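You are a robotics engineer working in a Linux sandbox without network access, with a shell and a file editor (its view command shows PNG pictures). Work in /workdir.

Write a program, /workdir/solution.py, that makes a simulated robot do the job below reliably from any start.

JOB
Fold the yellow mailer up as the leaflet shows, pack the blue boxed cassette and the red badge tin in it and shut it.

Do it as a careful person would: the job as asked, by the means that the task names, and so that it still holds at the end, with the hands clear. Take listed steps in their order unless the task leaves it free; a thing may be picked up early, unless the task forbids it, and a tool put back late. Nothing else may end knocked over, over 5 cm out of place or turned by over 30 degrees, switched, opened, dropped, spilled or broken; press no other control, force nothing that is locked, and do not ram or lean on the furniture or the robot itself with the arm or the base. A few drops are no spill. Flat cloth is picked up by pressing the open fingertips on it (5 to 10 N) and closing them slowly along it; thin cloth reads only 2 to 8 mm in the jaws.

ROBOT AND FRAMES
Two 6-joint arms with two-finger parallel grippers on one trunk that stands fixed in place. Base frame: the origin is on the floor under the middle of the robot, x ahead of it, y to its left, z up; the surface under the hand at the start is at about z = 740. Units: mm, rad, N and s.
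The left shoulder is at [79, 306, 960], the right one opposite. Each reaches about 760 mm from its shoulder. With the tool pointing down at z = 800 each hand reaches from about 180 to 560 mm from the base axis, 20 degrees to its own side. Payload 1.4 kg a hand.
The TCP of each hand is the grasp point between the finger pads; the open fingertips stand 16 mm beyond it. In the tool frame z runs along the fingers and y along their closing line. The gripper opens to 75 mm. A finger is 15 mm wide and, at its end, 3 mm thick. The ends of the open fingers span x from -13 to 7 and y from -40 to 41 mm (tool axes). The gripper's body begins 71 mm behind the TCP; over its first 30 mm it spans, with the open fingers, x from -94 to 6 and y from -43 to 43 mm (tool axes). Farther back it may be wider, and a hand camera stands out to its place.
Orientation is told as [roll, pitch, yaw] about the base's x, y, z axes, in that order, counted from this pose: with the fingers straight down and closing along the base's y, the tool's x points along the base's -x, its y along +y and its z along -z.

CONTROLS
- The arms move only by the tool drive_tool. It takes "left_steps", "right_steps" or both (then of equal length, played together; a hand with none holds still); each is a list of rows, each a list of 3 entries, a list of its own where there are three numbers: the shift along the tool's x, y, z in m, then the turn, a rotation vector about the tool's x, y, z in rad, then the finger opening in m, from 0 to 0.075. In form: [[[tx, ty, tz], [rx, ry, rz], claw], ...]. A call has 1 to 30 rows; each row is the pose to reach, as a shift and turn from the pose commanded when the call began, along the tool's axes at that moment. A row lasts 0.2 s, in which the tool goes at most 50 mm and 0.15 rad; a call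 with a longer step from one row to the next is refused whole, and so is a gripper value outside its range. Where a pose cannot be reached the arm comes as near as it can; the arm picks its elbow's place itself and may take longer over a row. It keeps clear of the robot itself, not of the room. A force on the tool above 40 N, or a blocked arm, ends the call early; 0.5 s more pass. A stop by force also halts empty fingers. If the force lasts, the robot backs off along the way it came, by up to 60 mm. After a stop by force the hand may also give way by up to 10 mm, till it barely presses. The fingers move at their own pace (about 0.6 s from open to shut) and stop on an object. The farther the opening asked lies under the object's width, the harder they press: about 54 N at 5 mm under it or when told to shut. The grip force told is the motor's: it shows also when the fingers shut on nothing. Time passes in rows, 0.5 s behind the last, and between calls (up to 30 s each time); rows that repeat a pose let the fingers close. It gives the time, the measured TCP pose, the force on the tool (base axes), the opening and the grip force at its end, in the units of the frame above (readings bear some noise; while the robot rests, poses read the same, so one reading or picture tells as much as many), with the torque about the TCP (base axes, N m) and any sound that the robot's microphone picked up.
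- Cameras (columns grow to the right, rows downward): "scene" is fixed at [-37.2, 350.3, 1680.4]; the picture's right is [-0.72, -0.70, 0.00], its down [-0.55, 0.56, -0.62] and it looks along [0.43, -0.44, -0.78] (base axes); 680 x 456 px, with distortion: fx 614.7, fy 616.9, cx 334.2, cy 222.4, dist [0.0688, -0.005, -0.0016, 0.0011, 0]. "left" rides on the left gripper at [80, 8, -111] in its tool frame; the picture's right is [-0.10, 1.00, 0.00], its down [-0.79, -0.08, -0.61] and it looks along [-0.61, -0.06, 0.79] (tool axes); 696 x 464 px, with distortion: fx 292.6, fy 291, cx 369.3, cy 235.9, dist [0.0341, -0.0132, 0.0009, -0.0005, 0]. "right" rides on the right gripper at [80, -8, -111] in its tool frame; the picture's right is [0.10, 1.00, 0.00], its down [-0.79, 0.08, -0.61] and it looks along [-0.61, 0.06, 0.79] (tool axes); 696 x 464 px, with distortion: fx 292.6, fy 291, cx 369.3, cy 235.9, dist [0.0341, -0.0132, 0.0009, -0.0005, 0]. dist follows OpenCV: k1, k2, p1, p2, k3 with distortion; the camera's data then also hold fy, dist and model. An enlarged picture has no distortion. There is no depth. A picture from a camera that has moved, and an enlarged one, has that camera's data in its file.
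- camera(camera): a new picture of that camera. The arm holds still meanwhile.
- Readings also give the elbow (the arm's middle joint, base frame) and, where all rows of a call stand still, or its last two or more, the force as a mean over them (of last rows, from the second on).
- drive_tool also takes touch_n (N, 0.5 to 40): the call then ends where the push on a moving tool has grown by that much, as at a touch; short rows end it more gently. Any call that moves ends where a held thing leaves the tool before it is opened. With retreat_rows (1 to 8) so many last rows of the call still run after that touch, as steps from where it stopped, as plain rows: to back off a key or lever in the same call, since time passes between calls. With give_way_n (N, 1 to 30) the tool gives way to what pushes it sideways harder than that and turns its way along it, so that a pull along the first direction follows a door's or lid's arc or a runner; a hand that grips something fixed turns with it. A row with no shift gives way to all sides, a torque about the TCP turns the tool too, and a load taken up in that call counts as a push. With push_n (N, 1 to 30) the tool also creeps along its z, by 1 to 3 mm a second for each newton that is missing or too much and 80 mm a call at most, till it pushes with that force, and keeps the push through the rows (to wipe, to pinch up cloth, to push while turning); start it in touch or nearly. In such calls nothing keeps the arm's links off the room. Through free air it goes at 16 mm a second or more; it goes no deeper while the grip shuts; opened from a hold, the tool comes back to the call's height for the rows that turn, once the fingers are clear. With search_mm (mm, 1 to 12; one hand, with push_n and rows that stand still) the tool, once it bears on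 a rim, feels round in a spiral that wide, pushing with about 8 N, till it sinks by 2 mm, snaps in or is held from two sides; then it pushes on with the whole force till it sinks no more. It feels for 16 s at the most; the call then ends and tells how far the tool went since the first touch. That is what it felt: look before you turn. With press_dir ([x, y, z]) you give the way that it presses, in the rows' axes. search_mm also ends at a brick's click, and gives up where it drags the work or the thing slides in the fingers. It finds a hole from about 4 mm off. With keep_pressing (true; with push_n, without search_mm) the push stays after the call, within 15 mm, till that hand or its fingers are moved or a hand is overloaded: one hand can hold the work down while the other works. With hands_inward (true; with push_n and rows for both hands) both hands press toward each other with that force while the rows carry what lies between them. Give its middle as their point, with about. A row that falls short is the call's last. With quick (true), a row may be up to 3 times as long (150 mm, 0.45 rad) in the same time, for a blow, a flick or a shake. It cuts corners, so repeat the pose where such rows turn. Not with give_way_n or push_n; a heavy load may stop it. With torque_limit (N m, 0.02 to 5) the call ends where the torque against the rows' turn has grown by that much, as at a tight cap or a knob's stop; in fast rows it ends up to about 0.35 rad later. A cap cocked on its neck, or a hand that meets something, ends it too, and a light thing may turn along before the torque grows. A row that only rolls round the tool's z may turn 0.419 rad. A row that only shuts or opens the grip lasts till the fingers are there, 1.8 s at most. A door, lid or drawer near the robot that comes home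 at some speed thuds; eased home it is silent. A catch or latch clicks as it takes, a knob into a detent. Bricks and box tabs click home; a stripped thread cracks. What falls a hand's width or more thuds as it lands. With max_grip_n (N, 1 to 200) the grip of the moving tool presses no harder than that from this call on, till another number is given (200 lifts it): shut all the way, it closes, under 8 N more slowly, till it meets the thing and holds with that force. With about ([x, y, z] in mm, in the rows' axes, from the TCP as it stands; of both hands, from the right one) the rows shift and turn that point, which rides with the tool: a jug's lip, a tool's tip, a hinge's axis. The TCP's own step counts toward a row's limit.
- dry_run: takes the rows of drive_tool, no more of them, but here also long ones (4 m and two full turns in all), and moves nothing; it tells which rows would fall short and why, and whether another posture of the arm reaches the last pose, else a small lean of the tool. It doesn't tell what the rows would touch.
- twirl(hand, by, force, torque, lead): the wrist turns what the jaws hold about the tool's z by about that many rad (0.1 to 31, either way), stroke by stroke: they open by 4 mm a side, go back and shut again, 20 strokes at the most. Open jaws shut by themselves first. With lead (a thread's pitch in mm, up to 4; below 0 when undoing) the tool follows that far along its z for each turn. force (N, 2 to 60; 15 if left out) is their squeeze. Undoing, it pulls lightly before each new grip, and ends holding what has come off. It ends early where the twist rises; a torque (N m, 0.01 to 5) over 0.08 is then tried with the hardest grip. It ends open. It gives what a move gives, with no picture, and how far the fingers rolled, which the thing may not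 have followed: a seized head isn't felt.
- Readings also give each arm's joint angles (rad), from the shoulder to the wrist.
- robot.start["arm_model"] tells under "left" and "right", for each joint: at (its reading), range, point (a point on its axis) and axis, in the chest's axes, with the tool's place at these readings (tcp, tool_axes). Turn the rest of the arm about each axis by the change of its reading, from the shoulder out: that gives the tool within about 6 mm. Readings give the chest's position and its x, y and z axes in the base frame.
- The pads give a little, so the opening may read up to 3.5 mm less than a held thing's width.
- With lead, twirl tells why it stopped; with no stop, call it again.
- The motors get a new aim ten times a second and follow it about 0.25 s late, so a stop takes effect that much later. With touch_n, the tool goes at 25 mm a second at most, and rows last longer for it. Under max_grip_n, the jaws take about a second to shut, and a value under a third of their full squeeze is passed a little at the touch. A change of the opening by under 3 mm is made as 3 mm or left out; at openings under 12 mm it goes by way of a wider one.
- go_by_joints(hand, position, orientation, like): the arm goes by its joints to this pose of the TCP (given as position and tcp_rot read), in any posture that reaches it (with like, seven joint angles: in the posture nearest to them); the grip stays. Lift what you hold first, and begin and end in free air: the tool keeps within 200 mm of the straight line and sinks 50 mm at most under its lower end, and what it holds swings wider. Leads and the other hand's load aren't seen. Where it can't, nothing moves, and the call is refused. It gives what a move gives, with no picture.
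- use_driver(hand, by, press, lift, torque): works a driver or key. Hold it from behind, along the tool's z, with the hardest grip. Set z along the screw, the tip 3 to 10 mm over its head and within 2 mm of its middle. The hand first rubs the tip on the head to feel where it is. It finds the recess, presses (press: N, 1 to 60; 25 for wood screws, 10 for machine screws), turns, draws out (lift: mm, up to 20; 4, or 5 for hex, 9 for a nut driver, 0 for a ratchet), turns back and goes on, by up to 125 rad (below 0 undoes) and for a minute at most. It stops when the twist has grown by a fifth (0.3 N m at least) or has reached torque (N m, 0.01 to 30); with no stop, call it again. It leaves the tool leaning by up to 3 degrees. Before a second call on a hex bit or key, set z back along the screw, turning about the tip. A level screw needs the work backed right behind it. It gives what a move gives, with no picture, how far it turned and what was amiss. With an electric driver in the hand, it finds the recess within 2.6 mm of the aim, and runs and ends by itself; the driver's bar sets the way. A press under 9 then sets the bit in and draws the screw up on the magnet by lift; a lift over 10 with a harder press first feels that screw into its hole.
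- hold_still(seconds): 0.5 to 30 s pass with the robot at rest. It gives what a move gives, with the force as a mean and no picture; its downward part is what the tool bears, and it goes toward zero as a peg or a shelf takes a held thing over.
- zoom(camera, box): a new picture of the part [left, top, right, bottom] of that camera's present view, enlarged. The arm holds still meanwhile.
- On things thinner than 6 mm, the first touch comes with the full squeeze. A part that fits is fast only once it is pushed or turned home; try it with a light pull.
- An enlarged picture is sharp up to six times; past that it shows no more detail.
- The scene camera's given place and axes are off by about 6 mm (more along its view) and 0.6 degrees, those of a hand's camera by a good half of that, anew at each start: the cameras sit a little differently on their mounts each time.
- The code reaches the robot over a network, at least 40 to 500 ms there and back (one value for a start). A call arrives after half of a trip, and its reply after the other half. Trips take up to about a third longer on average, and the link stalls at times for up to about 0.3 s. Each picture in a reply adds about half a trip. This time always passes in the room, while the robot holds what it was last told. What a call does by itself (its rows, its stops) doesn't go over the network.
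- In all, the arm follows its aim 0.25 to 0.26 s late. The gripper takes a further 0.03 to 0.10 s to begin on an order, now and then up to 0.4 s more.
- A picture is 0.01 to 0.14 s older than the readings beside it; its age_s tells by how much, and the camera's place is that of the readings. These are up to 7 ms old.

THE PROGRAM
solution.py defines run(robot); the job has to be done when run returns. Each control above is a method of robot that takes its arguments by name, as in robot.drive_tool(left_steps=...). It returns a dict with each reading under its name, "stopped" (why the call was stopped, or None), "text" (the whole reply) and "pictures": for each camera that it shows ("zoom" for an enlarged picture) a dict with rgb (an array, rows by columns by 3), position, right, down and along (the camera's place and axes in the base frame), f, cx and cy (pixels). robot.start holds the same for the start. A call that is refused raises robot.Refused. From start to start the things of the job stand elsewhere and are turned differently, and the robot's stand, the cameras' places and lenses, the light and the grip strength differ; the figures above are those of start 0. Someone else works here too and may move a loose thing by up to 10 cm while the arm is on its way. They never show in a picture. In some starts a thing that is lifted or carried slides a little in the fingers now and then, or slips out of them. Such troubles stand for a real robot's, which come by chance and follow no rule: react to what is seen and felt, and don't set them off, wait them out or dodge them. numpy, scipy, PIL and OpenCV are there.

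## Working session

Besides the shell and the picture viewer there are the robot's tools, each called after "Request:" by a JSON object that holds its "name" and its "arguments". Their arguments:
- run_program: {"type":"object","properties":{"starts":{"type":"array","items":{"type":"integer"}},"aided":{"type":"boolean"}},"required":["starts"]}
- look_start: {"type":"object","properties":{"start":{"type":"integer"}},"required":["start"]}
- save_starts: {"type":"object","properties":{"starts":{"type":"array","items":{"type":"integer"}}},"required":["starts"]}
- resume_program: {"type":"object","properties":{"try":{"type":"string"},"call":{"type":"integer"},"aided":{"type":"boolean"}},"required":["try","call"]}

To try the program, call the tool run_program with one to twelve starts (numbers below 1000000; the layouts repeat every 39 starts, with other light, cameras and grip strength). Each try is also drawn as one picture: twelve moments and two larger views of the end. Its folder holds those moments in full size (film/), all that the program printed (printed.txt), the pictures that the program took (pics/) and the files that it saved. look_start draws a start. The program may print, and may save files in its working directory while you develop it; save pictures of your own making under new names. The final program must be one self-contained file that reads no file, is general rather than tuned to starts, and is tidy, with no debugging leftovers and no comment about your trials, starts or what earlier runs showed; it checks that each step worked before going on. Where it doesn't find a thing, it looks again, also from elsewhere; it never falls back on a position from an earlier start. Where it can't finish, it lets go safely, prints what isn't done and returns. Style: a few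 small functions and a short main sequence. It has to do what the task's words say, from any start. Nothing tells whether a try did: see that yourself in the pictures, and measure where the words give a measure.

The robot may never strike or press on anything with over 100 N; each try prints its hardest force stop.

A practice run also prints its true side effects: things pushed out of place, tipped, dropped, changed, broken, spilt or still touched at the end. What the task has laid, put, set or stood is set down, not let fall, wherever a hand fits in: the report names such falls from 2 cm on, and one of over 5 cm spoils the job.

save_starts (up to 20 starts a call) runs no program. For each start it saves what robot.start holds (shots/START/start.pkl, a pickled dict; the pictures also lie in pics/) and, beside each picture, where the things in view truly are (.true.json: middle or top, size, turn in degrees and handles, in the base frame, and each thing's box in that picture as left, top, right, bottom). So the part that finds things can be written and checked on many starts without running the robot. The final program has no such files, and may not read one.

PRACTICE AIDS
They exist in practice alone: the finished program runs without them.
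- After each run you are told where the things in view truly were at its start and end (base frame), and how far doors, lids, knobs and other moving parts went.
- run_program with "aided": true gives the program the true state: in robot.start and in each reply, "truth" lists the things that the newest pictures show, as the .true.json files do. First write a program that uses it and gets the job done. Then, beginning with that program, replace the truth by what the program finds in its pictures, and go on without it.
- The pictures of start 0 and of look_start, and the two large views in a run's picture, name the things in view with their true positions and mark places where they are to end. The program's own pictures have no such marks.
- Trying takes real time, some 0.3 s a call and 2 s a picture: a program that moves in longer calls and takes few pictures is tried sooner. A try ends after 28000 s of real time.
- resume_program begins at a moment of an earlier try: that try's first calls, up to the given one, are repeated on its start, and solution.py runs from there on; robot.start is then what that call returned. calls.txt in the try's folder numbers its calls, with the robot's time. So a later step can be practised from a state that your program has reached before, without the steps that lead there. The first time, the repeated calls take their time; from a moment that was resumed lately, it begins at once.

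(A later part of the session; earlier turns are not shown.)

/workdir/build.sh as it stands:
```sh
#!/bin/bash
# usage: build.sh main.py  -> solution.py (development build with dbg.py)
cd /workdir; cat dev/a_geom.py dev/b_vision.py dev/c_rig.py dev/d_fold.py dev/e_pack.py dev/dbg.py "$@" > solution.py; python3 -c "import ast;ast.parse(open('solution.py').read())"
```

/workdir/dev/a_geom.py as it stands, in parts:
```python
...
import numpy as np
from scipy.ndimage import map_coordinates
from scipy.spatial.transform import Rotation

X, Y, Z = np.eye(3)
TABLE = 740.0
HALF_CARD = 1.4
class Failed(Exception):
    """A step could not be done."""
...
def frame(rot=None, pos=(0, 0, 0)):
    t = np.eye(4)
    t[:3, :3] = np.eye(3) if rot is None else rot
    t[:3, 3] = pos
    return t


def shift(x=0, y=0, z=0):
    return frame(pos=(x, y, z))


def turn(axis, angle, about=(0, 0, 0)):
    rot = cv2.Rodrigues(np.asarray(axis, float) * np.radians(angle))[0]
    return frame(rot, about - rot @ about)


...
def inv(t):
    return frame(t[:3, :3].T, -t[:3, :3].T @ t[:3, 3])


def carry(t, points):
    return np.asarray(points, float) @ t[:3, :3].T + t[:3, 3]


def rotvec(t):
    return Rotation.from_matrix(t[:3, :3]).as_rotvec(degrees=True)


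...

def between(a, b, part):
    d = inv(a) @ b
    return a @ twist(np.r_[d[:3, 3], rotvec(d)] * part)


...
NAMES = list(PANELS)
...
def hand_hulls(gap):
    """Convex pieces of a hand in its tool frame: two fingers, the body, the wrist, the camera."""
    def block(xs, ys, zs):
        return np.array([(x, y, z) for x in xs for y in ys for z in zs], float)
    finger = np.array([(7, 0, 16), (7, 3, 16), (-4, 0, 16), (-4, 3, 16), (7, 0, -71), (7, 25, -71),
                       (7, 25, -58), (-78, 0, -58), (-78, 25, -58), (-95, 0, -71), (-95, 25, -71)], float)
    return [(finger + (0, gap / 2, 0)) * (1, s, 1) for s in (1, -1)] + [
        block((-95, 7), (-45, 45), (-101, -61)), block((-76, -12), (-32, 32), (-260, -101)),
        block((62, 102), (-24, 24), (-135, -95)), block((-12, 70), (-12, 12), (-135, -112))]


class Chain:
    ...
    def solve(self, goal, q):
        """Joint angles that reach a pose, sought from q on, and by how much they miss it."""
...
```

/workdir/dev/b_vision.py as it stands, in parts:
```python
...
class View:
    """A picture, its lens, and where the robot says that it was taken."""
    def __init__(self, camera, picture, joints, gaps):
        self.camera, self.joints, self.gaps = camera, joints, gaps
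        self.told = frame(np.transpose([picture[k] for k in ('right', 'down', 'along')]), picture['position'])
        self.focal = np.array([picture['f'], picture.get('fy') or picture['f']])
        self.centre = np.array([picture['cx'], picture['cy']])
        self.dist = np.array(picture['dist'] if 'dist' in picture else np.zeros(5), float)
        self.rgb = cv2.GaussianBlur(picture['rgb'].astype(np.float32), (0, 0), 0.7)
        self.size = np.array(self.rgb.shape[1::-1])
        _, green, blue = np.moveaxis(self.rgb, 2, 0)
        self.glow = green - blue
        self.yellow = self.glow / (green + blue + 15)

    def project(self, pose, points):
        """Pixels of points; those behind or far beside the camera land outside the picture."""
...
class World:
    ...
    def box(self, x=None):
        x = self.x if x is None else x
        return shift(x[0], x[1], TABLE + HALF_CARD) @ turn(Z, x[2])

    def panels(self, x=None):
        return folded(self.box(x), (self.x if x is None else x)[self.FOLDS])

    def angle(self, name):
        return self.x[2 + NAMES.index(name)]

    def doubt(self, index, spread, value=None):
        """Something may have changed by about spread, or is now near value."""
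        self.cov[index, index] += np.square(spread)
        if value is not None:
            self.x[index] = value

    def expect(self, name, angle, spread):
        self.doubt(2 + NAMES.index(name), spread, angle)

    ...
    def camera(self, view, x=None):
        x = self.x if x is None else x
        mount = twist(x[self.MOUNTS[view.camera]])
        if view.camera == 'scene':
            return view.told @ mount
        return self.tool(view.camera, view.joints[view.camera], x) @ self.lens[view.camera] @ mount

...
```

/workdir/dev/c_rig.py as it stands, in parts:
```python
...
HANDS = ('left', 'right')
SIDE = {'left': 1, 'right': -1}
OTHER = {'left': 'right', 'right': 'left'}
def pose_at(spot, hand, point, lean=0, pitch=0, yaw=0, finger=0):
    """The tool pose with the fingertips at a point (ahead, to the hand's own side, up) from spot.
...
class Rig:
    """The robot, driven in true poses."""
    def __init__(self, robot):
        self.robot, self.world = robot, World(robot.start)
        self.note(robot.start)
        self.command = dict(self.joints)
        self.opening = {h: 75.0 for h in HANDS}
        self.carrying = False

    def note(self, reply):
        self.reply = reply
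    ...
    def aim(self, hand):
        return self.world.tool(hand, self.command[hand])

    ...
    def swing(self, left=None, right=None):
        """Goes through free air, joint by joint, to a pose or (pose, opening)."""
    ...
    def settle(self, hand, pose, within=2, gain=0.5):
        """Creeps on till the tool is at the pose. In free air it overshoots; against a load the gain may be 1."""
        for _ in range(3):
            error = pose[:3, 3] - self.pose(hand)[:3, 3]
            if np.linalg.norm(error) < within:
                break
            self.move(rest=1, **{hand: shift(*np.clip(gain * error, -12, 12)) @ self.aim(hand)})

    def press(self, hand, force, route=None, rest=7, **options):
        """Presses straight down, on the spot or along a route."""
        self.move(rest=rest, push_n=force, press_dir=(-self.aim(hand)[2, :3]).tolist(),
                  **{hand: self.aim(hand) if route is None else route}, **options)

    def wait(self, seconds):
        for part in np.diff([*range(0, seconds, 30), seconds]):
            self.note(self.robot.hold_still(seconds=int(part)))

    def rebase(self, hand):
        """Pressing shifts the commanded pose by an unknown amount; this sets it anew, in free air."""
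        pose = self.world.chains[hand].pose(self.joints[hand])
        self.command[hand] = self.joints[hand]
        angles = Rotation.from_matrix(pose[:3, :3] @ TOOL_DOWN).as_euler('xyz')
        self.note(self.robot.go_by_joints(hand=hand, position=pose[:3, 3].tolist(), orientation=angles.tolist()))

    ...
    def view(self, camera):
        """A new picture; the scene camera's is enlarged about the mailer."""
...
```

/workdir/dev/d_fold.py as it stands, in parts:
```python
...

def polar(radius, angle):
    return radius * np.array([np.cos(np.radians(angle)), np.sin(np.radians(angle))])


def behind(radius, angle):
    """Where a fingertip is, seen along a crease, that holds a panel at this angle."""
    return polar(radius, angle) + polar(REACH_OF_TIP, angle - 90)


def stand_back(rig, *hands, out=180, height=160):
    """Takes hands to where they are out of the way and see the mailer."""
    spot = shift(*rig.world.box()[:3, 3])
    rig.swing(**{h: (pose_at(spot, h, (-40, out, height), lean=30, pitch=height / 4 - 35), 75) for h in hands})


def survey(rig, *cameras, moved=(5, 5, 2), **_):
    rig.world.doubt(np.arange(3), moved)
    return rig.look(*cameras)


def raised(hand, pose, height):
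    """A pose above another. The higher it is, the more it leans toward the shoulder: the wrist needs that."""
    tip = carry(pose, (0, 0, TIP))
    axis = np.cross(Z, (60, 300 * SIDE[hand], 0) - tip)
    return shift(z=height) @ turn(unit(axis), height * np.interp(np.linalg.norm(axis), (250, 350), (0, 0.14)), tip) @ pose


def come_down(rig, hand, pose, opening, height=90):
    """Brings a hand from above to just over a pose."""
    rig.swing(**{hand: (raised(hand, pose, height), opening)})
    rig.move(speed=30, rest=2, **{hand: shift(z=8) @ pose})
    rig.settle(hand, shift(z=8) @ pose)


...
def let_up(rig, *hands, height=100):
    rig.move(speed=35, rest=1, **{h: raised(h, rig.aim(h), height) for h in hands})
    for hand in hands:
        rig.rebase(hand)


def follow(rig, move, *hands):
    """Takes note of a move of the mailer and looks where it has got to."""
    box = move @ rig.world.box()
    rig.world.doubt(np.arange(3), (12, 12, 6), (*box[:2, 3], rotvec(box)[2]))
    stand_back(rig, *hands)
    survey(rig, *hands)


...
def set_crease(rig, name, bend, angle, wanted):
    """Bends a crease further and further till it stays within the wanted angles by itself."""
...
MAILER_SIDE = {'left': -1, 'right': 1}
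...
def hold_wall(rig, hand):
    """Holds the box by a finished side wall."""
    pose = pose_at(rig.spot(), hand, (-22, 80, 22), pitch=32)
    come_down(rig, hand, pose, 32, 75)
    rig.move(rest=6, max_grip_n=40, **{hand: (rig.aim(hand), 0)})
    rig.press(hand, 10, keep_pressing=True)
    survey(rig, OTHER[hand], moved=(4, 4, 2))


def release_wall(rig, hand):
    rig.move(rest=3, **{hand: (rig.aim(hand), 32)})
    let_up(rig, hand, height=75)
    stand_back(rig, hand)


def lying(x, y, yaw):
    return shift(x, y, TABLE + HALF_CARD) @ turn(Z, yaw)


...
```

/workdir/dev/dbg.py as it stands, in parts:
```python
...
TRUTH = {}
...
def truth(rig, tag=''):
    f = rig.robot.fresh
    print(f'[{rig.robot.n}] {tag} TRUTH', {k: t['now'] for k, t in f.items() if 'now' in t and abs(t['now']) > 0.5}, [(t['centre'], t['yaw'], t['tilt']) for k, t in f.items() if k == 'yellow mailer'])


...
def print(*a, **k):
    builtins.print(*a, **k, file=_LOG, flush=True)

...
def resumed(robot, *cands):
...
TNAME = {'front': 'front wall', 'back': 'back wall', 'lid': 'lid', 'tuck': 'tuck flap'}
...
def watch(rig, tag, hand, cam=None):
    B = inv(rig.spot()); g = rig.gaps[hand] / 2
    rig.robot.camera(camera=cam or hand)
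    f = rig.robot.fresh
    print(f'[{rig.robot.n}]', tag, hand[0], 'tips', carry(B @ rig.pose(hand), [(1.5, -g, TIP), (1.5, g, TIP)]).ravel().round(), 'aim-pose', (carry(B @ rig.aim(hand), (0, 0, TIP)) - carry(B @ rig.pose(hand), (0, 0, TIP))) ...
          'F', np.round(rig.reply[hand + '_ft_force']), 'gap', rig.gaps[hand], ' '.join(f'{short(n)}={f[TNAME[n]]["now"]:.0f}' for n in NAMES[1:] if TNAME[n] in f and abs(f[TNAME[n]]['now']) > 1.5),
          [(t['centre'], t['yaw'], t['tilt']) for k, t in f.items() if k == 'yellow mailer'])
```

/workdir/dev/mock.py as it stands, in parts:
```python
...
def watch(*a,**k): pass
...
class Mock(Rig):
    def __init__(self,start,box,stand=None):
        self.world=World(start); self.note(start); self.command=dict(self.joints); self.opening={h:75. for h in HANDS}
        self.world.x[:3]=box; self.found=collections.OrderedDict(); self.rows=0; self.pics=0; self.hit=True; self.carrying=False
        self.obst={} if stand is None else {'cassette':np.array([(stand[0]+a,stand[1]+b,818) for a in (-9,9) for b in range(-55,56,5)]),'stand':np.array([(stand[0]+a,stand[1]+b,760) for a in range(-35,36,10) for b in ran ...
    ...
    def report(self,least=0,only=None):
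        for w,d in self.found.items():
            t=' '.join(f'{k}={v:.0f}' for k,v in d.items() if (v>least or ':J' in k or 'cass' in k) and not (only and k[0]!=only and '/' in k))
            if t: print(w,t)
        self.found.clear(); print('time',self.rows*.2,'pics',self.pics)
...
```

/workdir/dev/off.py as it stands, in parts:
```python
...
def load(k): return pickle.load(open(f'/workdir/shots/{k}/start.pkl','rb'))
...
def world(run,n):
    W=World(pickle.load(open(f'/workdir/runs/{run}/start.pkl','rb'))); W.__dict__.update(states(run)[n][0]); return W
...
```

View /tmp/c1.png

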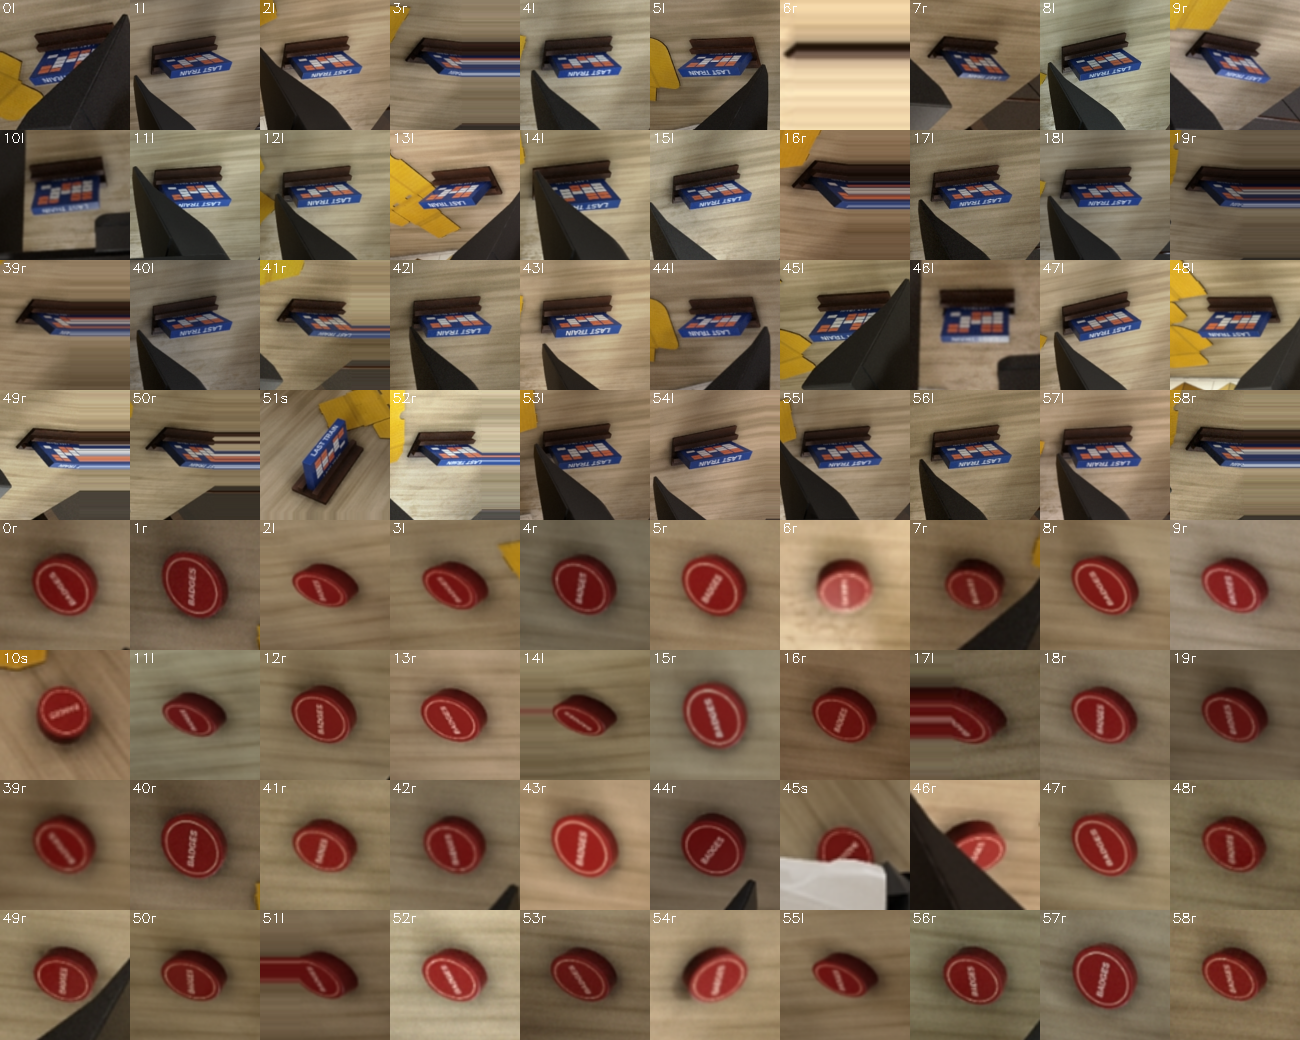

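```bash
cd /workdir && python3 - <<'EOF'
s=open('dev/a_geom.py').read()
s=s.replace("from scipy.ndimage import map_coordinates\n","from scipy.ndimage import map_coordinates\nfrom scipy.optimize import minimize\n")
s=s.replace('''    def block(xs, ys, zs):
        return np.array([(x, y, z) for x in xs for y in ys for z in zs], float)
''','')
s=s.replace('''def between(a, b, part):''','''def block(xs, ys, zs):
    return np.array([(x, y, z) for x in xs for y in ys for z in zs], float)


def polar(radius, angle):
    return radius * np.array([np.cos(np.radians(angle)), np.sin(np.radians(angle))])


def between(a, b, part):''')
open('dev/a_geom.py','w').write(s)
s=open('dev/d_fold.py').read()
s=s.replace('''def polar(radius, angle):
    return radius * np.array([np.cos(np.radians(angle)), np.sin(np.radians(angle))])


''','')
open('dev/d_fold.py','w').write(s)
s=open('dev/b_vision.py').read()
s=s.replace('''        _, green, blue = np.moveaxis(self.rgb, 2, 0)
''','''        red, green, blue = np.moveaxis(self.rgb, 2, 0)
        self.coloured = {'tin': (red - green > 0.27 * (red + green + 30)) & (green - blue < 0.25 * (red - green)),
                         'cassette': blue - np.maximum(red, green) > 0.25 * (blue + 15)}
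''')
s+='''

# ---------------------------------------------------------------- tin and cassette in pictures

SHAPES = {'tin': {'flat': np.array([(*polar(25, a), z) for a in range(0, 360, 15) for z in (1, 18)])},
          'cassette': {'upright': block((-8.5, 8.5), (-54.5, 54.5), (17, 78)),
                       'flat': block((-35, 35), (-54.5, 54.5), (0, 17))}}


def find_thing(world, view, name, height=TABLE):
    """The best match of a thing's outline with a patch of its colour: overlap, how it lies, and its frame."""
    pose, best = world.camera(view), (0, None, None)
    mask = cv2.morphologyEx(view.coloured[name].astype(np.uint8), cv2.MORPH_CLOSE, np.ones((7, 7), np.uint8))
    for contour in cv2.findContours(mask, cv2.RETR_EXTERNAL, cv2.CHAIN_APPROX_SIMPLE)[0]:
        patch = cv2.convexHull(contour).astype(np.float32)
        ray = pose[:3, :3] @ np.r_[(patch.mean((0, 1)) - view.centre) / view.focal, 1]
        for posture, shape in SHAPES[name].items():
            guess = pose[:3, 3] + ray * (height + shape[:, 2].mean() - pose[2, 3]) / min(ray[2], -0.01)
            if cv2.contourArea(contour) < 60 or not (170 < guess[0] < 720 and abs(guess[1]) < 750):
                continue

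            def mismatch(p):
                pixels = view.project(pose, carry(shift(p[0], p[1], height) @ turn(Z, p[2]), shape))
                outline = cv2.convexHull(pixels.astype(np.float32))
                common = cv2.intersectConvexConvex(outline, patch)[0]
                return -common / (cv2.contourArea(outline) + cv2.contourArea(patch) - common)
            first = np.array(min(((*guess[:2], yaw) for yaw in range(-90, 90, 15)), key=mismatch))
            fit = minimize(mismatch, first, method='Nelder-Mead', tol=0.05,
                           options={'initial_simplex': first + 8 * np.eye(4, 3, -1)})
            if -fit.fun > best[0]:
                best = -fit.fun, posture, shift(*fit.x[:2], height) @ turn(Z, fit.x[2] if name == 'cassette' else 0)
    return best
'''
open('dev/b_vision.py','w').write(s)
EOF
cat > /tmp/c2.py <<'EOF'
exec(open('/workdir/dev/off.py').read())
import json,glob,time
class R: pass
t0=time.time()
for k in list(range(20))+list(range(39,59)):
    st=load(k); r=R(); r.start=st; rig=Rig(r); tr={}
    for f in glob.glob(f'shots/{k}/pics/*.true.json'):
        d=json.load(open(f)); d=d if isinstance(d,list) else d.get('things',d)
        tr.update({t['name']:t for t in d})
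    s=f'{k:2d}'
    for name,tn in (('tin','red badge tin'),('cassette','blue boxed cassette')):
        s+=' | '
        for c in ('scene','left','right'):
            v=View(c,st['pictures'][c],rig.joints,rig.gaps)
            o,p,T=find_thing(rig.world,v,name)
            s+=f' {o:.2f}'+(f'{p[0]}{np.linalg.norm(T[:2,3]-tr[tn]["centre"][:2]):4.0f}' if p and tn in tr else '     ')+(f'/{(rotvec(T)[2]-tr[tn]["yaw"])%180-90:3.0f}' if p and name!='tin' else '    '*(name!='tin'))
    print(s)
print(time.time()-t0)
EOF
python3 /tmp/c2.py
```

```text
 0 |  0.81f   2 0.00      0.89f  17 |  0.67u  14/  2 0.70u  20/ 25 0.00         
 1 |  0.00      0.57f  69 0.91f   8 |  0.96u   9/  1 0.90u  23/ -0 0.00         
 2 |  0.84f   5 0.97f  40 0.93f  15 |  0.00          0.87u  21/ -1 0.32u  41/-36
 3 |  0.85f   8 0.92f  18 0.83f  18 |  0.00          0.92u  19/ -4 0.65u  27/ -6
 4 |  0.77f   8 0.58f  21 0.87f  11 |  0.25u  17/-10 0.94u   4/ -3 0.53u  26/-12
 5 |  0.81f  22 0.00      0.94f  14 |  0.26u  74/ 71 0.92u  15/ -0 0.45u  40/-30
 6 |  0.63f  19 0.00      0.63f  18 |  0.00          0.41u  42/ 72 0.00         
 7 |  0.74f   4 0.33f  77 0.84f  15 |  0.92u   7/  2 0.87f  48/ -4 0.79u  39/-10
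 8 |  0.81f  18 0.94f  47 0.90f   5 |  0.94u   8/  2 0.88u  26/  2 0.03u  18/-22
 9 |  0.79f   7 0.00      0.88f  24 |  0.00          0.59u  52/ 28 0.95u  27/ -7
10 |  0.89f   8 0.14f 685 0.21f   8 |  0.74u  23/ -8 0.86u  31/  9 0.00         
11 |  0.82f   7 0.78f  26 0.19f 505 |  0.00          0.89u  11/ -2 0.00         
12 |  0.63f  17 0.84f   6 0.86f  18 |  0.88u  20/  4 0.90u  25/ -5 0.00         
13 |  0.82f   8 0.00      0.97f  33 |  0.25u  55/-18 0.87u  29/  3 0.77u  33/ -0
14 |  0.79f  11 0.89f  18 0.83f   9 |  0.00          0.69u   9/-22 0.72u  25/ -4
15 |  0.70f   5 0.91f  36 0.90f  15 |  0.53u  71/ -5 0.97u  19/  4 0.00         
16 |  0.80f   6 0.00      0.83f  20 |  0.00          0.50u  32/ 41 0.50u  43/-39
17 |  0.00      0.67f  25 0.78f  14 |  0.95u   4/  1 0.93u  13/ -0 0.00         
18 |  0.82f  12 0.38f  22 0.89f  23 |  0.00          0.96u   5/ -2 0.25u  38/-19
19 |  0.83f  15 0.00      0.83f  23 |  0.00          0.95u  18/  4 0.63f 101/-36
39 |  0.77f   9 0.00      0.84f  13 |  0.00          0.69u  29/ 27 0.49u  11/-18
40 |  0.00      0.53f  65 0.93f   9 |  0.97u   9/  1 0.85u  27/ -1 0.00         
41 |  0.71f   5 0.00      0.87f  15 |  0.00          0.59u  23/ 35 0.76u  29/ -8
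42 |  0.00      0.04f  37 0.86f  15 |  0.96u   6/  1 0.91u  15/ -4 0.49u   1/-32
43 |  0.71f  13 0.00      0.89f  10 |  0.00          0.92u   3/ -3 0.00         
44 |  0.70f  17 0.00      0.90f   2 |  0.41u  20/ 54 0.89u  19/  1 0.07u  20/-25
45 |  0.49f  15 0.00      0.14f  32 |  0.71u  18/ -6 0.76u  28/ 17 0.00         
46 |  0.30f   3 0.15f 689 0.54f   8 |  0.73u   8/-10 0.59f  73/ 75 0.00         
47 |  0.81f   9 0.96f  48 0.92f  11 |  0.17u  24/-21 0.85u  31/  2 0.00         
48 |  0.77f  13 0.00      0.83f  31 |  0.00          0.92u  25/  1 0.77u  30/-13
49 |  0.80f   9 0.93f  82 0.84f  15 |  0.69u  17/ -5 0.71f  31/-47 0.73u  18/ -8
50 |  0.79f  20 0.77f  23 0.84f  28 |  0.00          0.93u  16/ -2 0.60u  77/-10
51 |  0.80f  17 0.79f  18 0.82f  23 |  0.95u   6/  2 0.92u  19/ -4 0.63u  26/ -6
52 |  0.68f   6 0.00      0.92f  33 |  0.00          0.61u  11/ 28 0.80u  34/ -0
53 |  0.87f  11 0.87f  12 0.88f   8 |  0.00          0.87u   6/ -2 0.31u  20/-29
54 |  0.74f  12 0.72f  39 0.79f  26 |  0.91u   9/  3 0.94u  14/  3 0.00         
55 |  0.33f  20 0.79f  19 0.80f  21 |  0.90u  14/  2 0.97u  11/ -2 0.38u  41/-36
56 |  0.69f  12 0.85f  11 0.84f  10 |  0.92u  13/  3 0.87u  13/ -2 0.00         
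57 |  0.83f  34 0.23f  25 0.89f  12 |  0.00          0.90u   9/ -3 0.00         
58 |  0.86f   9 0.00      0.87f  13 |  0.00          0.88u  24/  1 0.65f 111/-36
4.294137716293335
```

```bash
cd /workdir && cat > /tmp/w2.py <<'EOF'
exec(open('/workdir/dev/mock.py').read())
lay=pickle.load(open('/tmp/lay.pkl','rb'))
print(type(lay), list(lay.items())[0] if isinstance(lay,dict) else lay[0])
r=Mock(load(1),(380,-20,-90)); W=r.world
def ok(h,T):
    ch=W.chains[h]; q,m=ch.solve(T,ch.zero)
    mar=np.minimum(q-ch.limits[0],ch.limits[1]-q)
    return m<1 and mar.min()>4 and q[2]>20
for x,y in ((447,196),(346,243),(451,380),(520,282),(552,429),(530,365),(570,430),(420,410)):
    print(x,y,[(p,[next((l for l in range(0,40,2) if ok('left',pose_at(shift(x,y,TABLE),'left',(0,0,h),yaw=90,pitch=p) if l==0 else shift(x,y,TABLE+h)@turn(Y,-l)@pose_at(np.eye(4),'left',(0,0,0),yaw=90,pitch=p))),None) for h in (50,75,100)]) for p in (-40,-25,0,25,40)])
EOF
python3 /tmp/w2.py
```

```text
<class 'list'> (0, [363.0, -133.0, -58.0], [447.0, 196.0, 783.0], [370.0, -445.0, 749.0])
447 196 [(-40, [0, 0, 2]), (-25, [0, 0, 0]), (0, [0, 0, 0]), (25, [0, 0, 0]), (40, [0, 0, 0])]
346 243 [(-40, [0, 0, 0]), (-25, [0, 0, 0]), (0, [0, 0, 0]), (25, [0, 0, 0]), (40, [0, 0, 0])]
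451 380 [(-40, [0, 0, 0]), (-25, [0, 0, 0]), (0, [0, 0, 0]), (25, [0, 0, 0]), (40, [None, None, None])]
520 282 [(-40, [0, 0, 0]), (-25, [0, 0, 0]), (0, [0, 0, 0]), (25, [0, 0, 0]), (40, [0, 0, 0])]
552 429 [(-40, [0, 0, 0]), (-25, [0, 0, 0]), (0, [0, 0, 0]), (25, [2, 4, 6]), (40, [None, None, None])]
530 365 [(-40, [0, 0, 0]), (-25, [0, 0, 0]), (0, [0, 0, 0]), (25, [0, 0, 0]), (40, [0, 2, 4])]
570 430 [(-40, [0, 0, 0]), (-25, [0, 0, 0]), (0, [0, 0, 2]), (25, [6, 8, 10]), (40, [None, None, None])]
420 410 [(-40, [0, 0, 0]), (-25, [0, 0, 0]), (0, [0, 0, 0]), (25, [None, None, None]), (40, [None, None, None])]
```

```bash
cd /workdir && cat > dev/e_pack.py <<'EOF'


# ---------------------------------------------------------------- tin and cassette

PICKER = {'cassette': 'left', 'tin': 'right'}
FLOOR = TABLE + 2 * HALF_CARD


def seek(rig, name):
    """Finds the tin or the cassette from close above it, if need be after looking from elsewhere."""
    hand = PICKER[name]
    lookouts = [(x, SIDE[hand] * y) for y in (300, 470, 130) for x in (340, 470)]
    last = rig.places.get(name)
    for _ in range(12):
        x, y = lookouts.pop(0) if last is None else last[:2, 3]
        rig.swing(**{hand: (raised(hand, pose_at(shift(max(x - 25, 300), y, TABLE), hand, (0, 0, 0)), 135), 75)})
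        overlap, posture, last = find_thing(rig.world, rig.view(hand), name)
        print('seek', name, overlap, posture, None if last is None else (last[:2, 3], rotvec(last)[2]), [t for k, t in TRUTH.items() if k.endswith(name)])
        if overlap > 0.7 and np.linalg.norm(last[:2, 3] - (x, y)) < 40:
            rig.places[name] = last
            return posture, last
        if overlap < 0.3:
            last = None
            if not lookouts:
                break
    raise Failed(f'the {name} is not to be seen')


def grasp(rig, hand, pose, width):
    """Shuts the fingers on a thing from above. Tells whether they hold it."""
    come_down(rig, hand, shift(z=22) @ pose, 75, 55)
    rig.move(speed=12, rest=1, **{hand: shift(z=-30) @ rig.aim(hand)})
    rig.settle(hand, pose)
    rig.move(rest=8, max_grip_n=25, **{hand: (rig.aim(hand), 0)})
    watch(rig, 'grasped', hand)
    return abs(rig.gaps[hand] - width) < 4


def tin_grip(place):
    return pose_at(place, 'right', (0, 0, 5), pitch=25)


def park_tin(rig, beyond):
    """Moves the tin to the right where it takes up room that the folding needs."""
    _, place = seek(rig, 'tin')
    if place[1, 3] < beyond + 10:
        return
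    if not grasp(rig, 'right', tin_grip(place), 49):
        raise Failed('no tin')
    start, move = rig.aim('right'), shift(y=beyond - place[1, 3])
    rig.move(speed=15, rest=1, right=[shift(z=10) @ start, shift(z=10) @ move @ start, move @ start])
    rig.move(rest=3, right=(move @ start, 75))
    rig.move(right=shift(z=80) @ move @ start)
    rig.places['tin'] = move @ place


def carry_box(rig, goal):
    """Takes the box, held by its right wall, to a new place."""
    rig.rebase('right')
    move, grip = goal @ inv(rig.world.box()), rig.aim('right')
    rig.move(speed=15, rest=1, right=[shift(z=5) @ grip, shift(z=5) @ move @ grip, shift(z=-2) @ move @ grip])
    rig.move(rest=3, right=(rig.aim('right'), 32))
    rig.move(right=raised('right', rig.aim('right'), 75))
    follow(rig, move, *HANDS)


def pack_cassette(rig):
    """Stands the cassette on its edge at the back wall and lets it down flat along the front finger."""
    hand = 'left'
    _, place = seek(rig, 'cassette')
    grip = pose_at(place, hand, (0, 0, 54), yaw=90)
    if not grasp(rig, hand, grip, 16):
        raise Failed('no cassette')
    spot = rig.spot()

    def standing(ahead, height, tilt):
        return spot @ shift(ahead, 0, height) @ turn(Y, -tilt) @ pose_at(np.eye(4), hand, (0, 0, 46), yaw=90)

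    def letting(ahead, height, tilt, opening):
        return pose_at(spot, hand, (ahead, 0, height), lean=-tilt, yaw=90, finger=-opening / 2), opening
    rig.move(speed=15, left=[shift(z=30) @ grip, raised(hand, grip, 75), standing(5, 78, 12)])
    rig.settle(hand, standing(5, 78, 12))
    watch(rig, 'above', hand)
    rig.move(speed=10, rest=1, left=[standing(22, 40, 20), standing(34, 14, 25), standing(42, 10, 25)])
    rig.press(hand, 4, rest=6)
    watch(rig, 'stood', hand)
    rig.rebase(hand)
    rig.move(speed=4, rest=1, left=[letting(13, 42, 25, 20), letting(-2, 33, 18, 40)])
    watch(rig, 'leaning', hand)
    rig.move(speed=4, rest=1, left=[letting(-18, 26, 10, 48), letting(-33, 24, 2, 50)])
    watch(rig, 'down', hand)
    rig.move(left=[letting(-26, 70, 5, 50), letting(-26, 110, 12, 50)])
    stand_back(rig, hand)
    survey(rig, hand)


def pack_tin(rig):
    hand = 'right'
    _, place = seek(rig, 'tin')
    grip = tin_grip(place)
    if not grasp(rig, hand, grip, 49):
        raise Failed('no tin')
    goal = tin_grip(rig.spot() @ shift(8, 0, HALF_CARD + 17))
    rig.move(speed=20, right=[shift(z=30) @ grip, raised(hand, grip, 80), shift(-10, 0, 62) @ goal])
    rig.settle(hand, shift(-10, 0, 62) @ goal)
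    rig.move(speed=10, rest=1, right=shift(z=6) @ goal)
    rig.press(hand, 4, rest=6)
    watch(rig, 'stood', hand)
    rig.move(rest=4, right=(rig.aim(hand), 66))
    let_up(rig, hand, height=80)
    stand_back(rig, hand)
    survey(rig, hand)


# ---------------------------------------------------------------- the lid

def lid_spot(rig):
    """Like spot, but on the lid's crease with z along the lid."""
    return rig.world.panels()['lid'] @ shift(y=114.8) @ turn(X, -90) @ turn(Z, 90)


def bend_wing(rig, hand, gap):
    """Pushes a wing round with the front finger and squeezes it against the lid, which the other finger backs."""
    spot, name = lid_spot(rig), ('wing', MAILER_SIDE[hand])

    def at(out, forward, opening):
        return pose_at(spot, hand, (-forward, 72 + out, 55), yaw=90, pitch=65, finger=-opening / 2), opening

    def holding(radius, angle):
        out, forward = behind(radius, angle)
        return at(out, forward, np.interp(angle, (30, 80, 130), (0, 56, 44)))
    first = rig.world.angle(name) - 30
    rig.swing(**{hand: (raised(hand, at(85, 0, 0)[0], 30), 0)})
    rig.move(**{hand: [holding(75, first), holding(43, first)]})
    rig.settle(hand, holding(43, first)[0])
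    for a in (40, 90):
        rig.move(speed=8, rest=1, **{hand: [holding(np.interp(b, (0, 90), (42, 36)), b) for b in np.linspace(first, a, 5)[1:]]})
        first = a
        watch(rig, 'wing', hand)
    rig.move(speed=8, rest=1, **{hand: [holding(36, a) for a in (105, 120, 135)]})
    rig.settle(hand, holding(36, 135)[0], gain=1)
    watch(rig, 'wing', hand)
    lag = rig.aim(hand) @ inv(holding(36, 135)[0])
    rig.move(speed=5, rest=6, max_grip_n=30, **{hand: (lag @ at(-33, gap - 1.5, gap)[0], gap)})
    rig.wait(10)
    watch(rig, 'squeezed', hand)
    rig.move(speed=10, **{hand: [holding(36, a) for a in (135, 110, 85)] + [at(70, 36, 56)]})
    rig.world.expect(name, 92, 8)
    rig.world.doubt(2 + NAMES.index('lid'), 8)
    stand_back(rig, hand)
    survey(rig, hand, moved=(4, 4, 2))


def fold_wings(rig):
    for hand in HANDS:
        hold_wall(rig, OTHER[hand])
        set_crease(rig, ('wing', MAILER_SIDE[hand]), lambda angle: bend_wing(rig, hand, 3 + 33 * np.sin(np.radians(angle))), 162, (87, 100))
        release_wall(rig, OTHER[hand])
EOF
python3 - <<'EOF'
s=open('dev/c_rig.py').read()
s=s.replace("        self.carrying = False\n\n    def note","        self.carrying, self.places = False, {}\n\n    def note")
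open('dev/c_rig.py','w').write(s)
s=open('dev/mock.py').read()
s=s.replace("self.carrying=False","self.carrying=False; self.places={}")
s+='''
def seek(rig,name):
    hand=PICKER[name]; x,y=rig.places[name][:2,3]
    rig.swing(**{hand: (raised(hand, pose_at(shift(max(x - 25, 300), y, TABLE), hand, (0, 0, 0)), 135), 75)})
    return 'upright',rig.places[name]
_grasp=grasp
def grasp(*a): _grasp(*a); return True
'''
open('dev/mock.py','w').write(s)
EOF
cat > /tmp/t5.py <<'EOF'
exec(open('/workdir/dev/mock.py').read())
for stand,tin,last in (((346,243),(313,-442),-162),((552,429),(472,-410),-55)):
    r=Mock(load(1),(390,last,-90)); W=r.world; r.sag=1
    for n in NAMES[1:]: W.expect(n,{'lid':-25,'tuck':22}.get(n,0 if n[0]=='wing' else 90),1)
    r.places={'cassette':shift(*stand,TABLE),'tin':shift(*tin,TABLE)}
    try:
        stand_back(r,*HANDS); hold_wall(r,'right'); carry_box(r,lying(372,-10,-90))
        pack_cassette(r); pack_tin(r); fold_wings(r)
        if 'shut_lid' in globals(): shut_lid(r)
    except Failed as e: print('FAILED',e)
    r.report(0)
EOF
python3 /tmp/t5.py
```

```text
hold_wall:376 r:finger/front earR=0 r:finger/outerR=3 r:finger/topR=3 r:finger/innerR=3
hold_wall:377 r:finger/front earR=0 r:finger/outerR=3 r:finger/topR=3 r:finger/innerR=3
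carry_box:61 r:finger/front earR=0 r:finger/outerR=3 r:finger/topR=3 r:finger/innerR=3 r:finger/front=6 r:finger/front earL=5 r:finger/outerL=3 r:finger/topL=5 r:finger/innerL=5
carry_box:62 r:finger/front=6
carry_box:63 r:camera/shelf=9
come_down:34<grasp:31 r:camera/shelf=28
come_down:35<grasp:31 r:camera/shelf=29 r:stalk/shelf=0
grasp:32<grasp:81 r:camera/shelf=27
grasp:34<grasp:81 r:camera/shelf=27
pack_tin:104 r:camera/shelf=31 r:stalk/shelf=0
come_down:34<hold_wall:375 r:camera/shelf=9 l:camera/shelf=9
come_down:35<hold_wall:375 r:camera/shelf=7 l:camera/shelf=6
hold_wall:376<fold_wings:156 r:finger/front earR=0 r:finger/outerR=3 r:finger/topR=3 r:finger/innerR=3 l:finger/front earL=0 l:finger/outerL=3 l:finger/topL=3 l:finger/innerL=3
hold_wall:377<fold_wings:156 r:finger/front earR=0 r:finger/outerR=3 r:finger/topR=3 r:finger/innerR=3 l:finger/front earL=0 l:finger/outerL=3 l:finger/topL=3 l:finger/innerL=3
bend_wing:137<fold_wings:157 l:finger/wingL=4 r:finger/wingR=4
bend_wing:144<fold_wings:157 l:body/wingL=1 l:finger/tuck=3 r:body/wingR=1 r:finger/tuck=3
let_up:51<release_wall:383 r:camera/shelf=9 l:camera/shelf=9
bend_wing:133<fold_wings:157 r:J5=-2
bend_wing:134<fold_wings:157 r:J5=-3
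time 178.0 pics 9
hold_wall:376 r:finger/front earR=0 r:finger/outerR=3 r:finger/topR=3 r:finger/innerR=3
hold_wall:377 r:finger/front earR=0 r:finger/outerR=3 r:finger/topR=3 r:finger/innerR=3
carry_box:61 r:finger/front earR=1 r:finger/outerR=3 r:finger/topR=4 r:finger/innerR=4 r:finger/front=7
carry_box:62 r:finger/front=7
carry_box:63 r:camera/shelf=9
come_down:34<hold_wall:375 r:camera/shelf=9 l:camera/shelf=9
come_down:35<hold_wall:375 r:camera/shelf=7 l:camera/shelf=6
hold_wall:376<fold_wings:156 r:finger/front earR=0 r:finger/outerR=3 r:finger/topR=3 r:finger/innerR=3 l:finger/front earL=0 l:finger/outerL=3 l:finger/topL=3 l:finger/innerL=3
hold_wall:377<fold_wings:156 r:finger/front earR=0 r:finger/outerR=3 r:finger/topR=3 r:finger/innerR=3 l:finger/front earL=0 l:finger/outerL=3 l:finger/topL=3 l:finger/innerL=3
bend_wing:137<fold_wings:157 l:finger/wingL=4 r:finger/wingR=4
bend_wing:144<fold_wings:157 l:body/wingL=1 l:finger/tuck=3 r:body/wingR=1 r:finger/tuck=3
let_up:51<release_wall:383 r:camera/shelf=9 l:camera/shelf=9
bend_wing:133<fold_wings:157 r:J5=-2
bend_wing:134<fold_wings:157 r:J5=-3
time 180.10000000000002 pics 9
```

```bash
cd /workdir && python3 - <<'EOF'
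s=open('dev/e_pack.py').read()
s=s.replace("""def tin_grip(place):
    return pose_at(place, 'right', (0, 0, 5), pitch=25)""","""def tin_grip(place, yaw=50):
    return pose_at(place, 'right', (0, 0, 5), yaw=yaw)""")
s=s.replace("goal = tin_grip(rig.spot() @ shift(8, 0, HALF_CARD + 17))","goal = tin_grip(rig.spot() @ shift(3, 0, HALF_CARD + 17), 90)")
s=s.replace("shift(-10, 0, 62) @ goal","shift(-5, 0, 62) @ goal")
s=s.replace("rig.move(rest=4, right=(rig.aim(hand), 66))","rig.move(rest=4, right=(rig.aim(hand), 62))")
s=s.replace("+ [at(70, 36, 56)]","+ [at(90, 36, 56)]")
open('dev/e_pack.py','w').write(s)
s=open('dev/d_fold.py').read()
s=s.replace("(-22, 80, 22), pitch=32)","(-18, 80, 22), pitch=24)")
open('dev/d_fold.py','w').write(s)
EOF
sed -i 's/lying(372,-10,-90)/lying(372,0,-90)/' /tmp/t5.py; python3 /tmp/t5.py | grep -v '^hold_wall'
cat > dev/x5.py <<'EOF'


def run(robot):
    rig, c = resumed(robot, ('047_start1', 402)); W = rig.world
    rig.places = {'cassette': shift(346, 243, TABLE), 'tin': shift(313, -442, TABLE)}
    try:
        hold_wall(rig, 'right')
        carry_box(rig, lying(372, 0, -90))
        pack_cassette(rig)
        pack_tin(rig)
        fold_wings(rig)
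    except Failed as e:
        print('FAILED', e)
    rig.robot.hold_still(seconds=0.5)
EOF
python3 - <<'EOF'
s=open('/workdir/dev/dbg.py').read()
s=s.replace("""[(t['centre'], t['yaw'], t['tilt']) for k, t in f.items() if k == 'yellow mailer'])
""","""[(k[:4], t['centre'], t['yaw'], t['tilt']) for k, t in f.items() if k in ('yellow mailer', 'blue boxed cassette', 'red badge tin')])
""")
s=s.replace("""if TNAME[n] in f and abs(f[TNAME[n]]['now']) > 1.5),""","""if TNAME[n] in f and abs(f[TNAME[n]]['now']) > 1.5 and (abs(f[TNAME[n]]['now'] - 90) > 4 or n[0] == 'wing' or n in ('lid', 'tuck') or rig.world.angle(('outer', -1)) < 45)),""")
open('/workdir/dev/dbg.py','w').write(s)
EOF
./build.sh dev/x_common.py dev/x5.py
```

```text
carry_box:61 r:finger/front earR=0 r:finger/outerR=3 r:finger/topR=3 r:finger/innerR=3 r:finger/front=3 r:finger/front earL=2 r:finger/topL=5 r:finger/innerL=5 r:finger/outerL=1
carry_box:62 r:finger/front=3
bend_wing:133<fold_wings:157 l:J5=-5 r:J5=-5
bend_wing:134<fold_wings:157 l:J5=-6 r:J5=-6
bend_wing:137<fold_wings:157 l:finger/wingL=4 r:finger/wingR=4
bend_wing:144<fold_wings:157 l:body/wingL=1 l:finger/tuck=3 r:body/wingR=1 r:finger/tuck=3
bend_wing:147<fold_wings:157 l:J5=-6 r:J5=-6
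come_down:35<hold_wall:375 l:body/wingL=2
release_wall:382<fold_wings:158 l:body/wingL=2
time 179.8 pics 9
carry_box:61 r:finger/front earR=0 r:finger/outerR=3 r:finger/topR=3 r:finger/innerR=3 r:finger/front=3
carry_box:62 r:finger/front=3
bend_wing:133<fold_wings:157 l:J5=-5 r:J5=-5
bend_wing:134<fold_wings:157 l:J5=-6 r:J5=-6
bend_wing:137<fold_wings:157 l:finger/wingL=4 r:finger/wingR=4
bend_wing:144<fold_wings:157 l:body/wingL=1 l:finger/tuck=3 r:body/wingR=1 r:finger/tuck=3
bend_wing:147<fold_wings:157 l:J5=-6 r:J5=-6
come_down:35<hold_wall:375 l:body/wingL=2
release_wall:382<fold_wings:158 l:body/wingL=2
time 182.5 pics 9
```

```bash
cd /workdir && sed -i 's/(-18, 80, 22), pitch=24)/(-24, 80, 22), pitch=28)/' dev/d_fold.py && sed -i 's/lying(372,0,-90)/lying(374,0,-90)/' /tmp/t5.py && sed -i 's/lying(372, 0, -90)/lying(374, 0, -90)/' dev/x5.py; python3 /tmp/t5.py | grep -v '^hold_wall' | head -n 12; ./build.sh dev/x_common.py dev/x5.py
```

```text
carry_box:61 r:finger/front earR=0 r:finger/outerR=3 r:finger/topR=3 r:finger/innerR=3 r:finger/front=6 r:finger/front earL=2 r:finger/topL=5 r:finger/innerL=5 r:finger/outerL=1
carry_box:62 r:finger/front=5
carry_box:63 r:camera/shelf=5
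come_down:34<hold_wall:375 r:camera/shelf=5 l:camera/shelf=5
come_down:35<hold_wall:375 r:camera/shelf=2 l:camera/shelf=2
bend_wing:133<fold_wings:157 l:J5=-5 r:J5=-5
bend_wing:134<fold_wings:157 l:J5=-5 r:J5=-5
bend_wing:137<fold_wings:157 l:finger/wingL=4 r:finger/wingR=4
bend_wing:144<fold_wings:157 l:body/wingL=1 l:finger/tuck=3 r:body/wingR=1 r:finger/tuck=3
bend_wing:147<fold_wings:157 l:J5=-6 r:J5=-6
let_up:51<release_wall:383 r:camera/shelf=5 l:camera/shelf=5
time 180.0 pics 9
```

Request:
{"name": "resume_program", "arguments": {"try": "047_start1", "call": 402, "aided": true}}

```text
start 1: the program ran to its end; ended at 1040 s after 146 calls; force stops 0; side effects: none; picture: runs/048_start1/film.png
truly, at the start (base frame, mm): yellow mailer middle [380.0, -99.0, 741.0], turned -87.0 degrees; blue boxed cassette middle [346.0, 243.0, 783.0], turned -89.0 degrees; yellow mailer inside top [384.0, -98.0, 743.0], turned -87.0 degrees; red badge tin middle [313.0, -359.0, 749.0], turned 164.0 degrees; yellow mailer left front ear middle [290.0, 0.0, 741.0], turned to -0.0 degrees (shut 90.0, open 0.0); yellow mailer left wall top middle [371.0, 49.0, 741.0], turned to 0.0 degrees (shut 90.0, open 0.0); yellow mailer left inner wall middle [369.0, 82.0, 741.0], turned to 0.0 degrees (shut 90.0, open 0.0); yellow mailer left outer wall middle [373.0, 15.0, 741.0], turned to -0.0 degrees (shut 90.0, open 0.0); yellow mailer right front ear middle [303.0, -207.0, 741.0], turned to -0.0 degrees (shut 90.0, open 0.0); yellow mailer right outer wall middle [387.0, -213.0, 741.0], turned to -0.0 degrees (shut 90.0, open 0.0); yellow mailer right wall top middle [389.0, -246.0, 741.0], turned to 0.0 degrees (shut 90.0, open 0.0); yellow mailer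 front wall middle [296.0, -104.0, 741.0], turned to 0.0 degrees (shut 90.0, open 0.0); yellow mailer right inner wall middle [391.0, -280.0, 741.0], turned to 0.0 degrees (shut 90.0, open 0.0); yellow mailer left back ear middle [456.0, 10.0, 741.0], turned to 0.0 degrees (shut 90.0, open 0.0); yellow mailer right back ear middle [469.0, -197.0, 741.0], turned to 0.0 degrees (shut 90.0, open 0.0); cassette stand middle [346.0, 243.0, 750.0], turned -89.0 degrees
truly, at the end (base frame, mm): yellow mailer middle [389.0, -26.0, 741.0], turned -89.0 degrees; blue boxed cassette middle [372.0, -20.0, 751.0], turned -89.0 degrees; yellow mailer inside top [393.0, -26.0, 743.0], turned -89.0 degrees; red badge tin middle [393.0, -32.0, 769.0], turned -155.0 degrees; yellow mailer left lid wing middle [418.0, 45.0, 854.0], turned to 94.1 degrees (shut 90.0, open 0.0); yellow mailer right lid wing middle [422.0, -94.0, 854.0], turned to 99.3 degrees (shut 90.0, open 0.0); yellow mailer right wall top middle [391.0, -107.0, 803.0], turned to 89.7 degrees (shut 90.0, open 0.0); yellow mailer left wall top middle [387.0, 54.0, 803.0], turned to 86.8 degrees (shut 90.0, open 0.0); yellow mailer right outer wall middle [391.0, -110.0, 772.0], turned to 89.5 degrees (shut 90.0, open 0.0); yellow mailer left outer wall middle [387.0, 57.0, 772.0], turned to 89.6 degrees (shut 90.0, open 0.0); yellow mailer right inner wall middle [391.0, -103.0, 773.0], turned to 89.6 degrees (shut 90.0, open 0.0); cassette stand middle [348.0, 243.0, 750.0], turned -89.0 degrees; yellow mailer left inner wall middle [387.0, 50.0, 773.0], turned to 93.1 degrees (shut 90.0, open 0.0); yellow mailer left back ear middle [417.0, 55.0, 771.0], turned to 89.5 degrees (shut 90.0, open 0.0); yellow mailer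 tuck flap middle [429.0, -25.0, 932.0], turned to 22.0 degrees (shut 90.0, open 0.0); yellow mailer lid middle [442.0, -25.0, 855.0], turned to 3.0 degrees (shut 90.0, open 0.0)
truly, parts that move: yellow mailer left front ear turns from 90 (shut) to 0 (open) degrees: -0 at the start, -0 to 91.2 on the way, 89.5 at the end; yellow mailer left wall top turns from 90 (shut) to 0 (open) degrees: 0 at the start, -0.2 to 98.1 on the way, 86.8 at the end; yellow mailer left inner wall turns from 90 (shut) to 0 (open) degrees: 0 at the start, 0 to 106.7 on the way, 93.1 at the end; yellow mailer left outer wall turns from 90 (shut) to 0 (open) degrees: -0 at the start, -0 to 90.5 on the way, 89.6 at the end; yellow mailer right front ear turns from 90 (shut) to 0 (open) degrees: -0 at the start, -0 to 92 on the way, 89.5 at the end; yellow mailer right outer wall turns from 90 (shut) to 0 (open) degrees: -0 at the start, -0 to 90.5 on the way, 89.5 at the end; yellow mailer right wall top turns from 90 (shut) to 0 (open) degrees: 0 at the start, 0 to 97.9 on the way, 89.7 at the end; yellow mailer front wall turns from 90 (shut) to 0 (open) degrees: 0 at the start, 0 to 92.5 on the way, 89 at the end
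```

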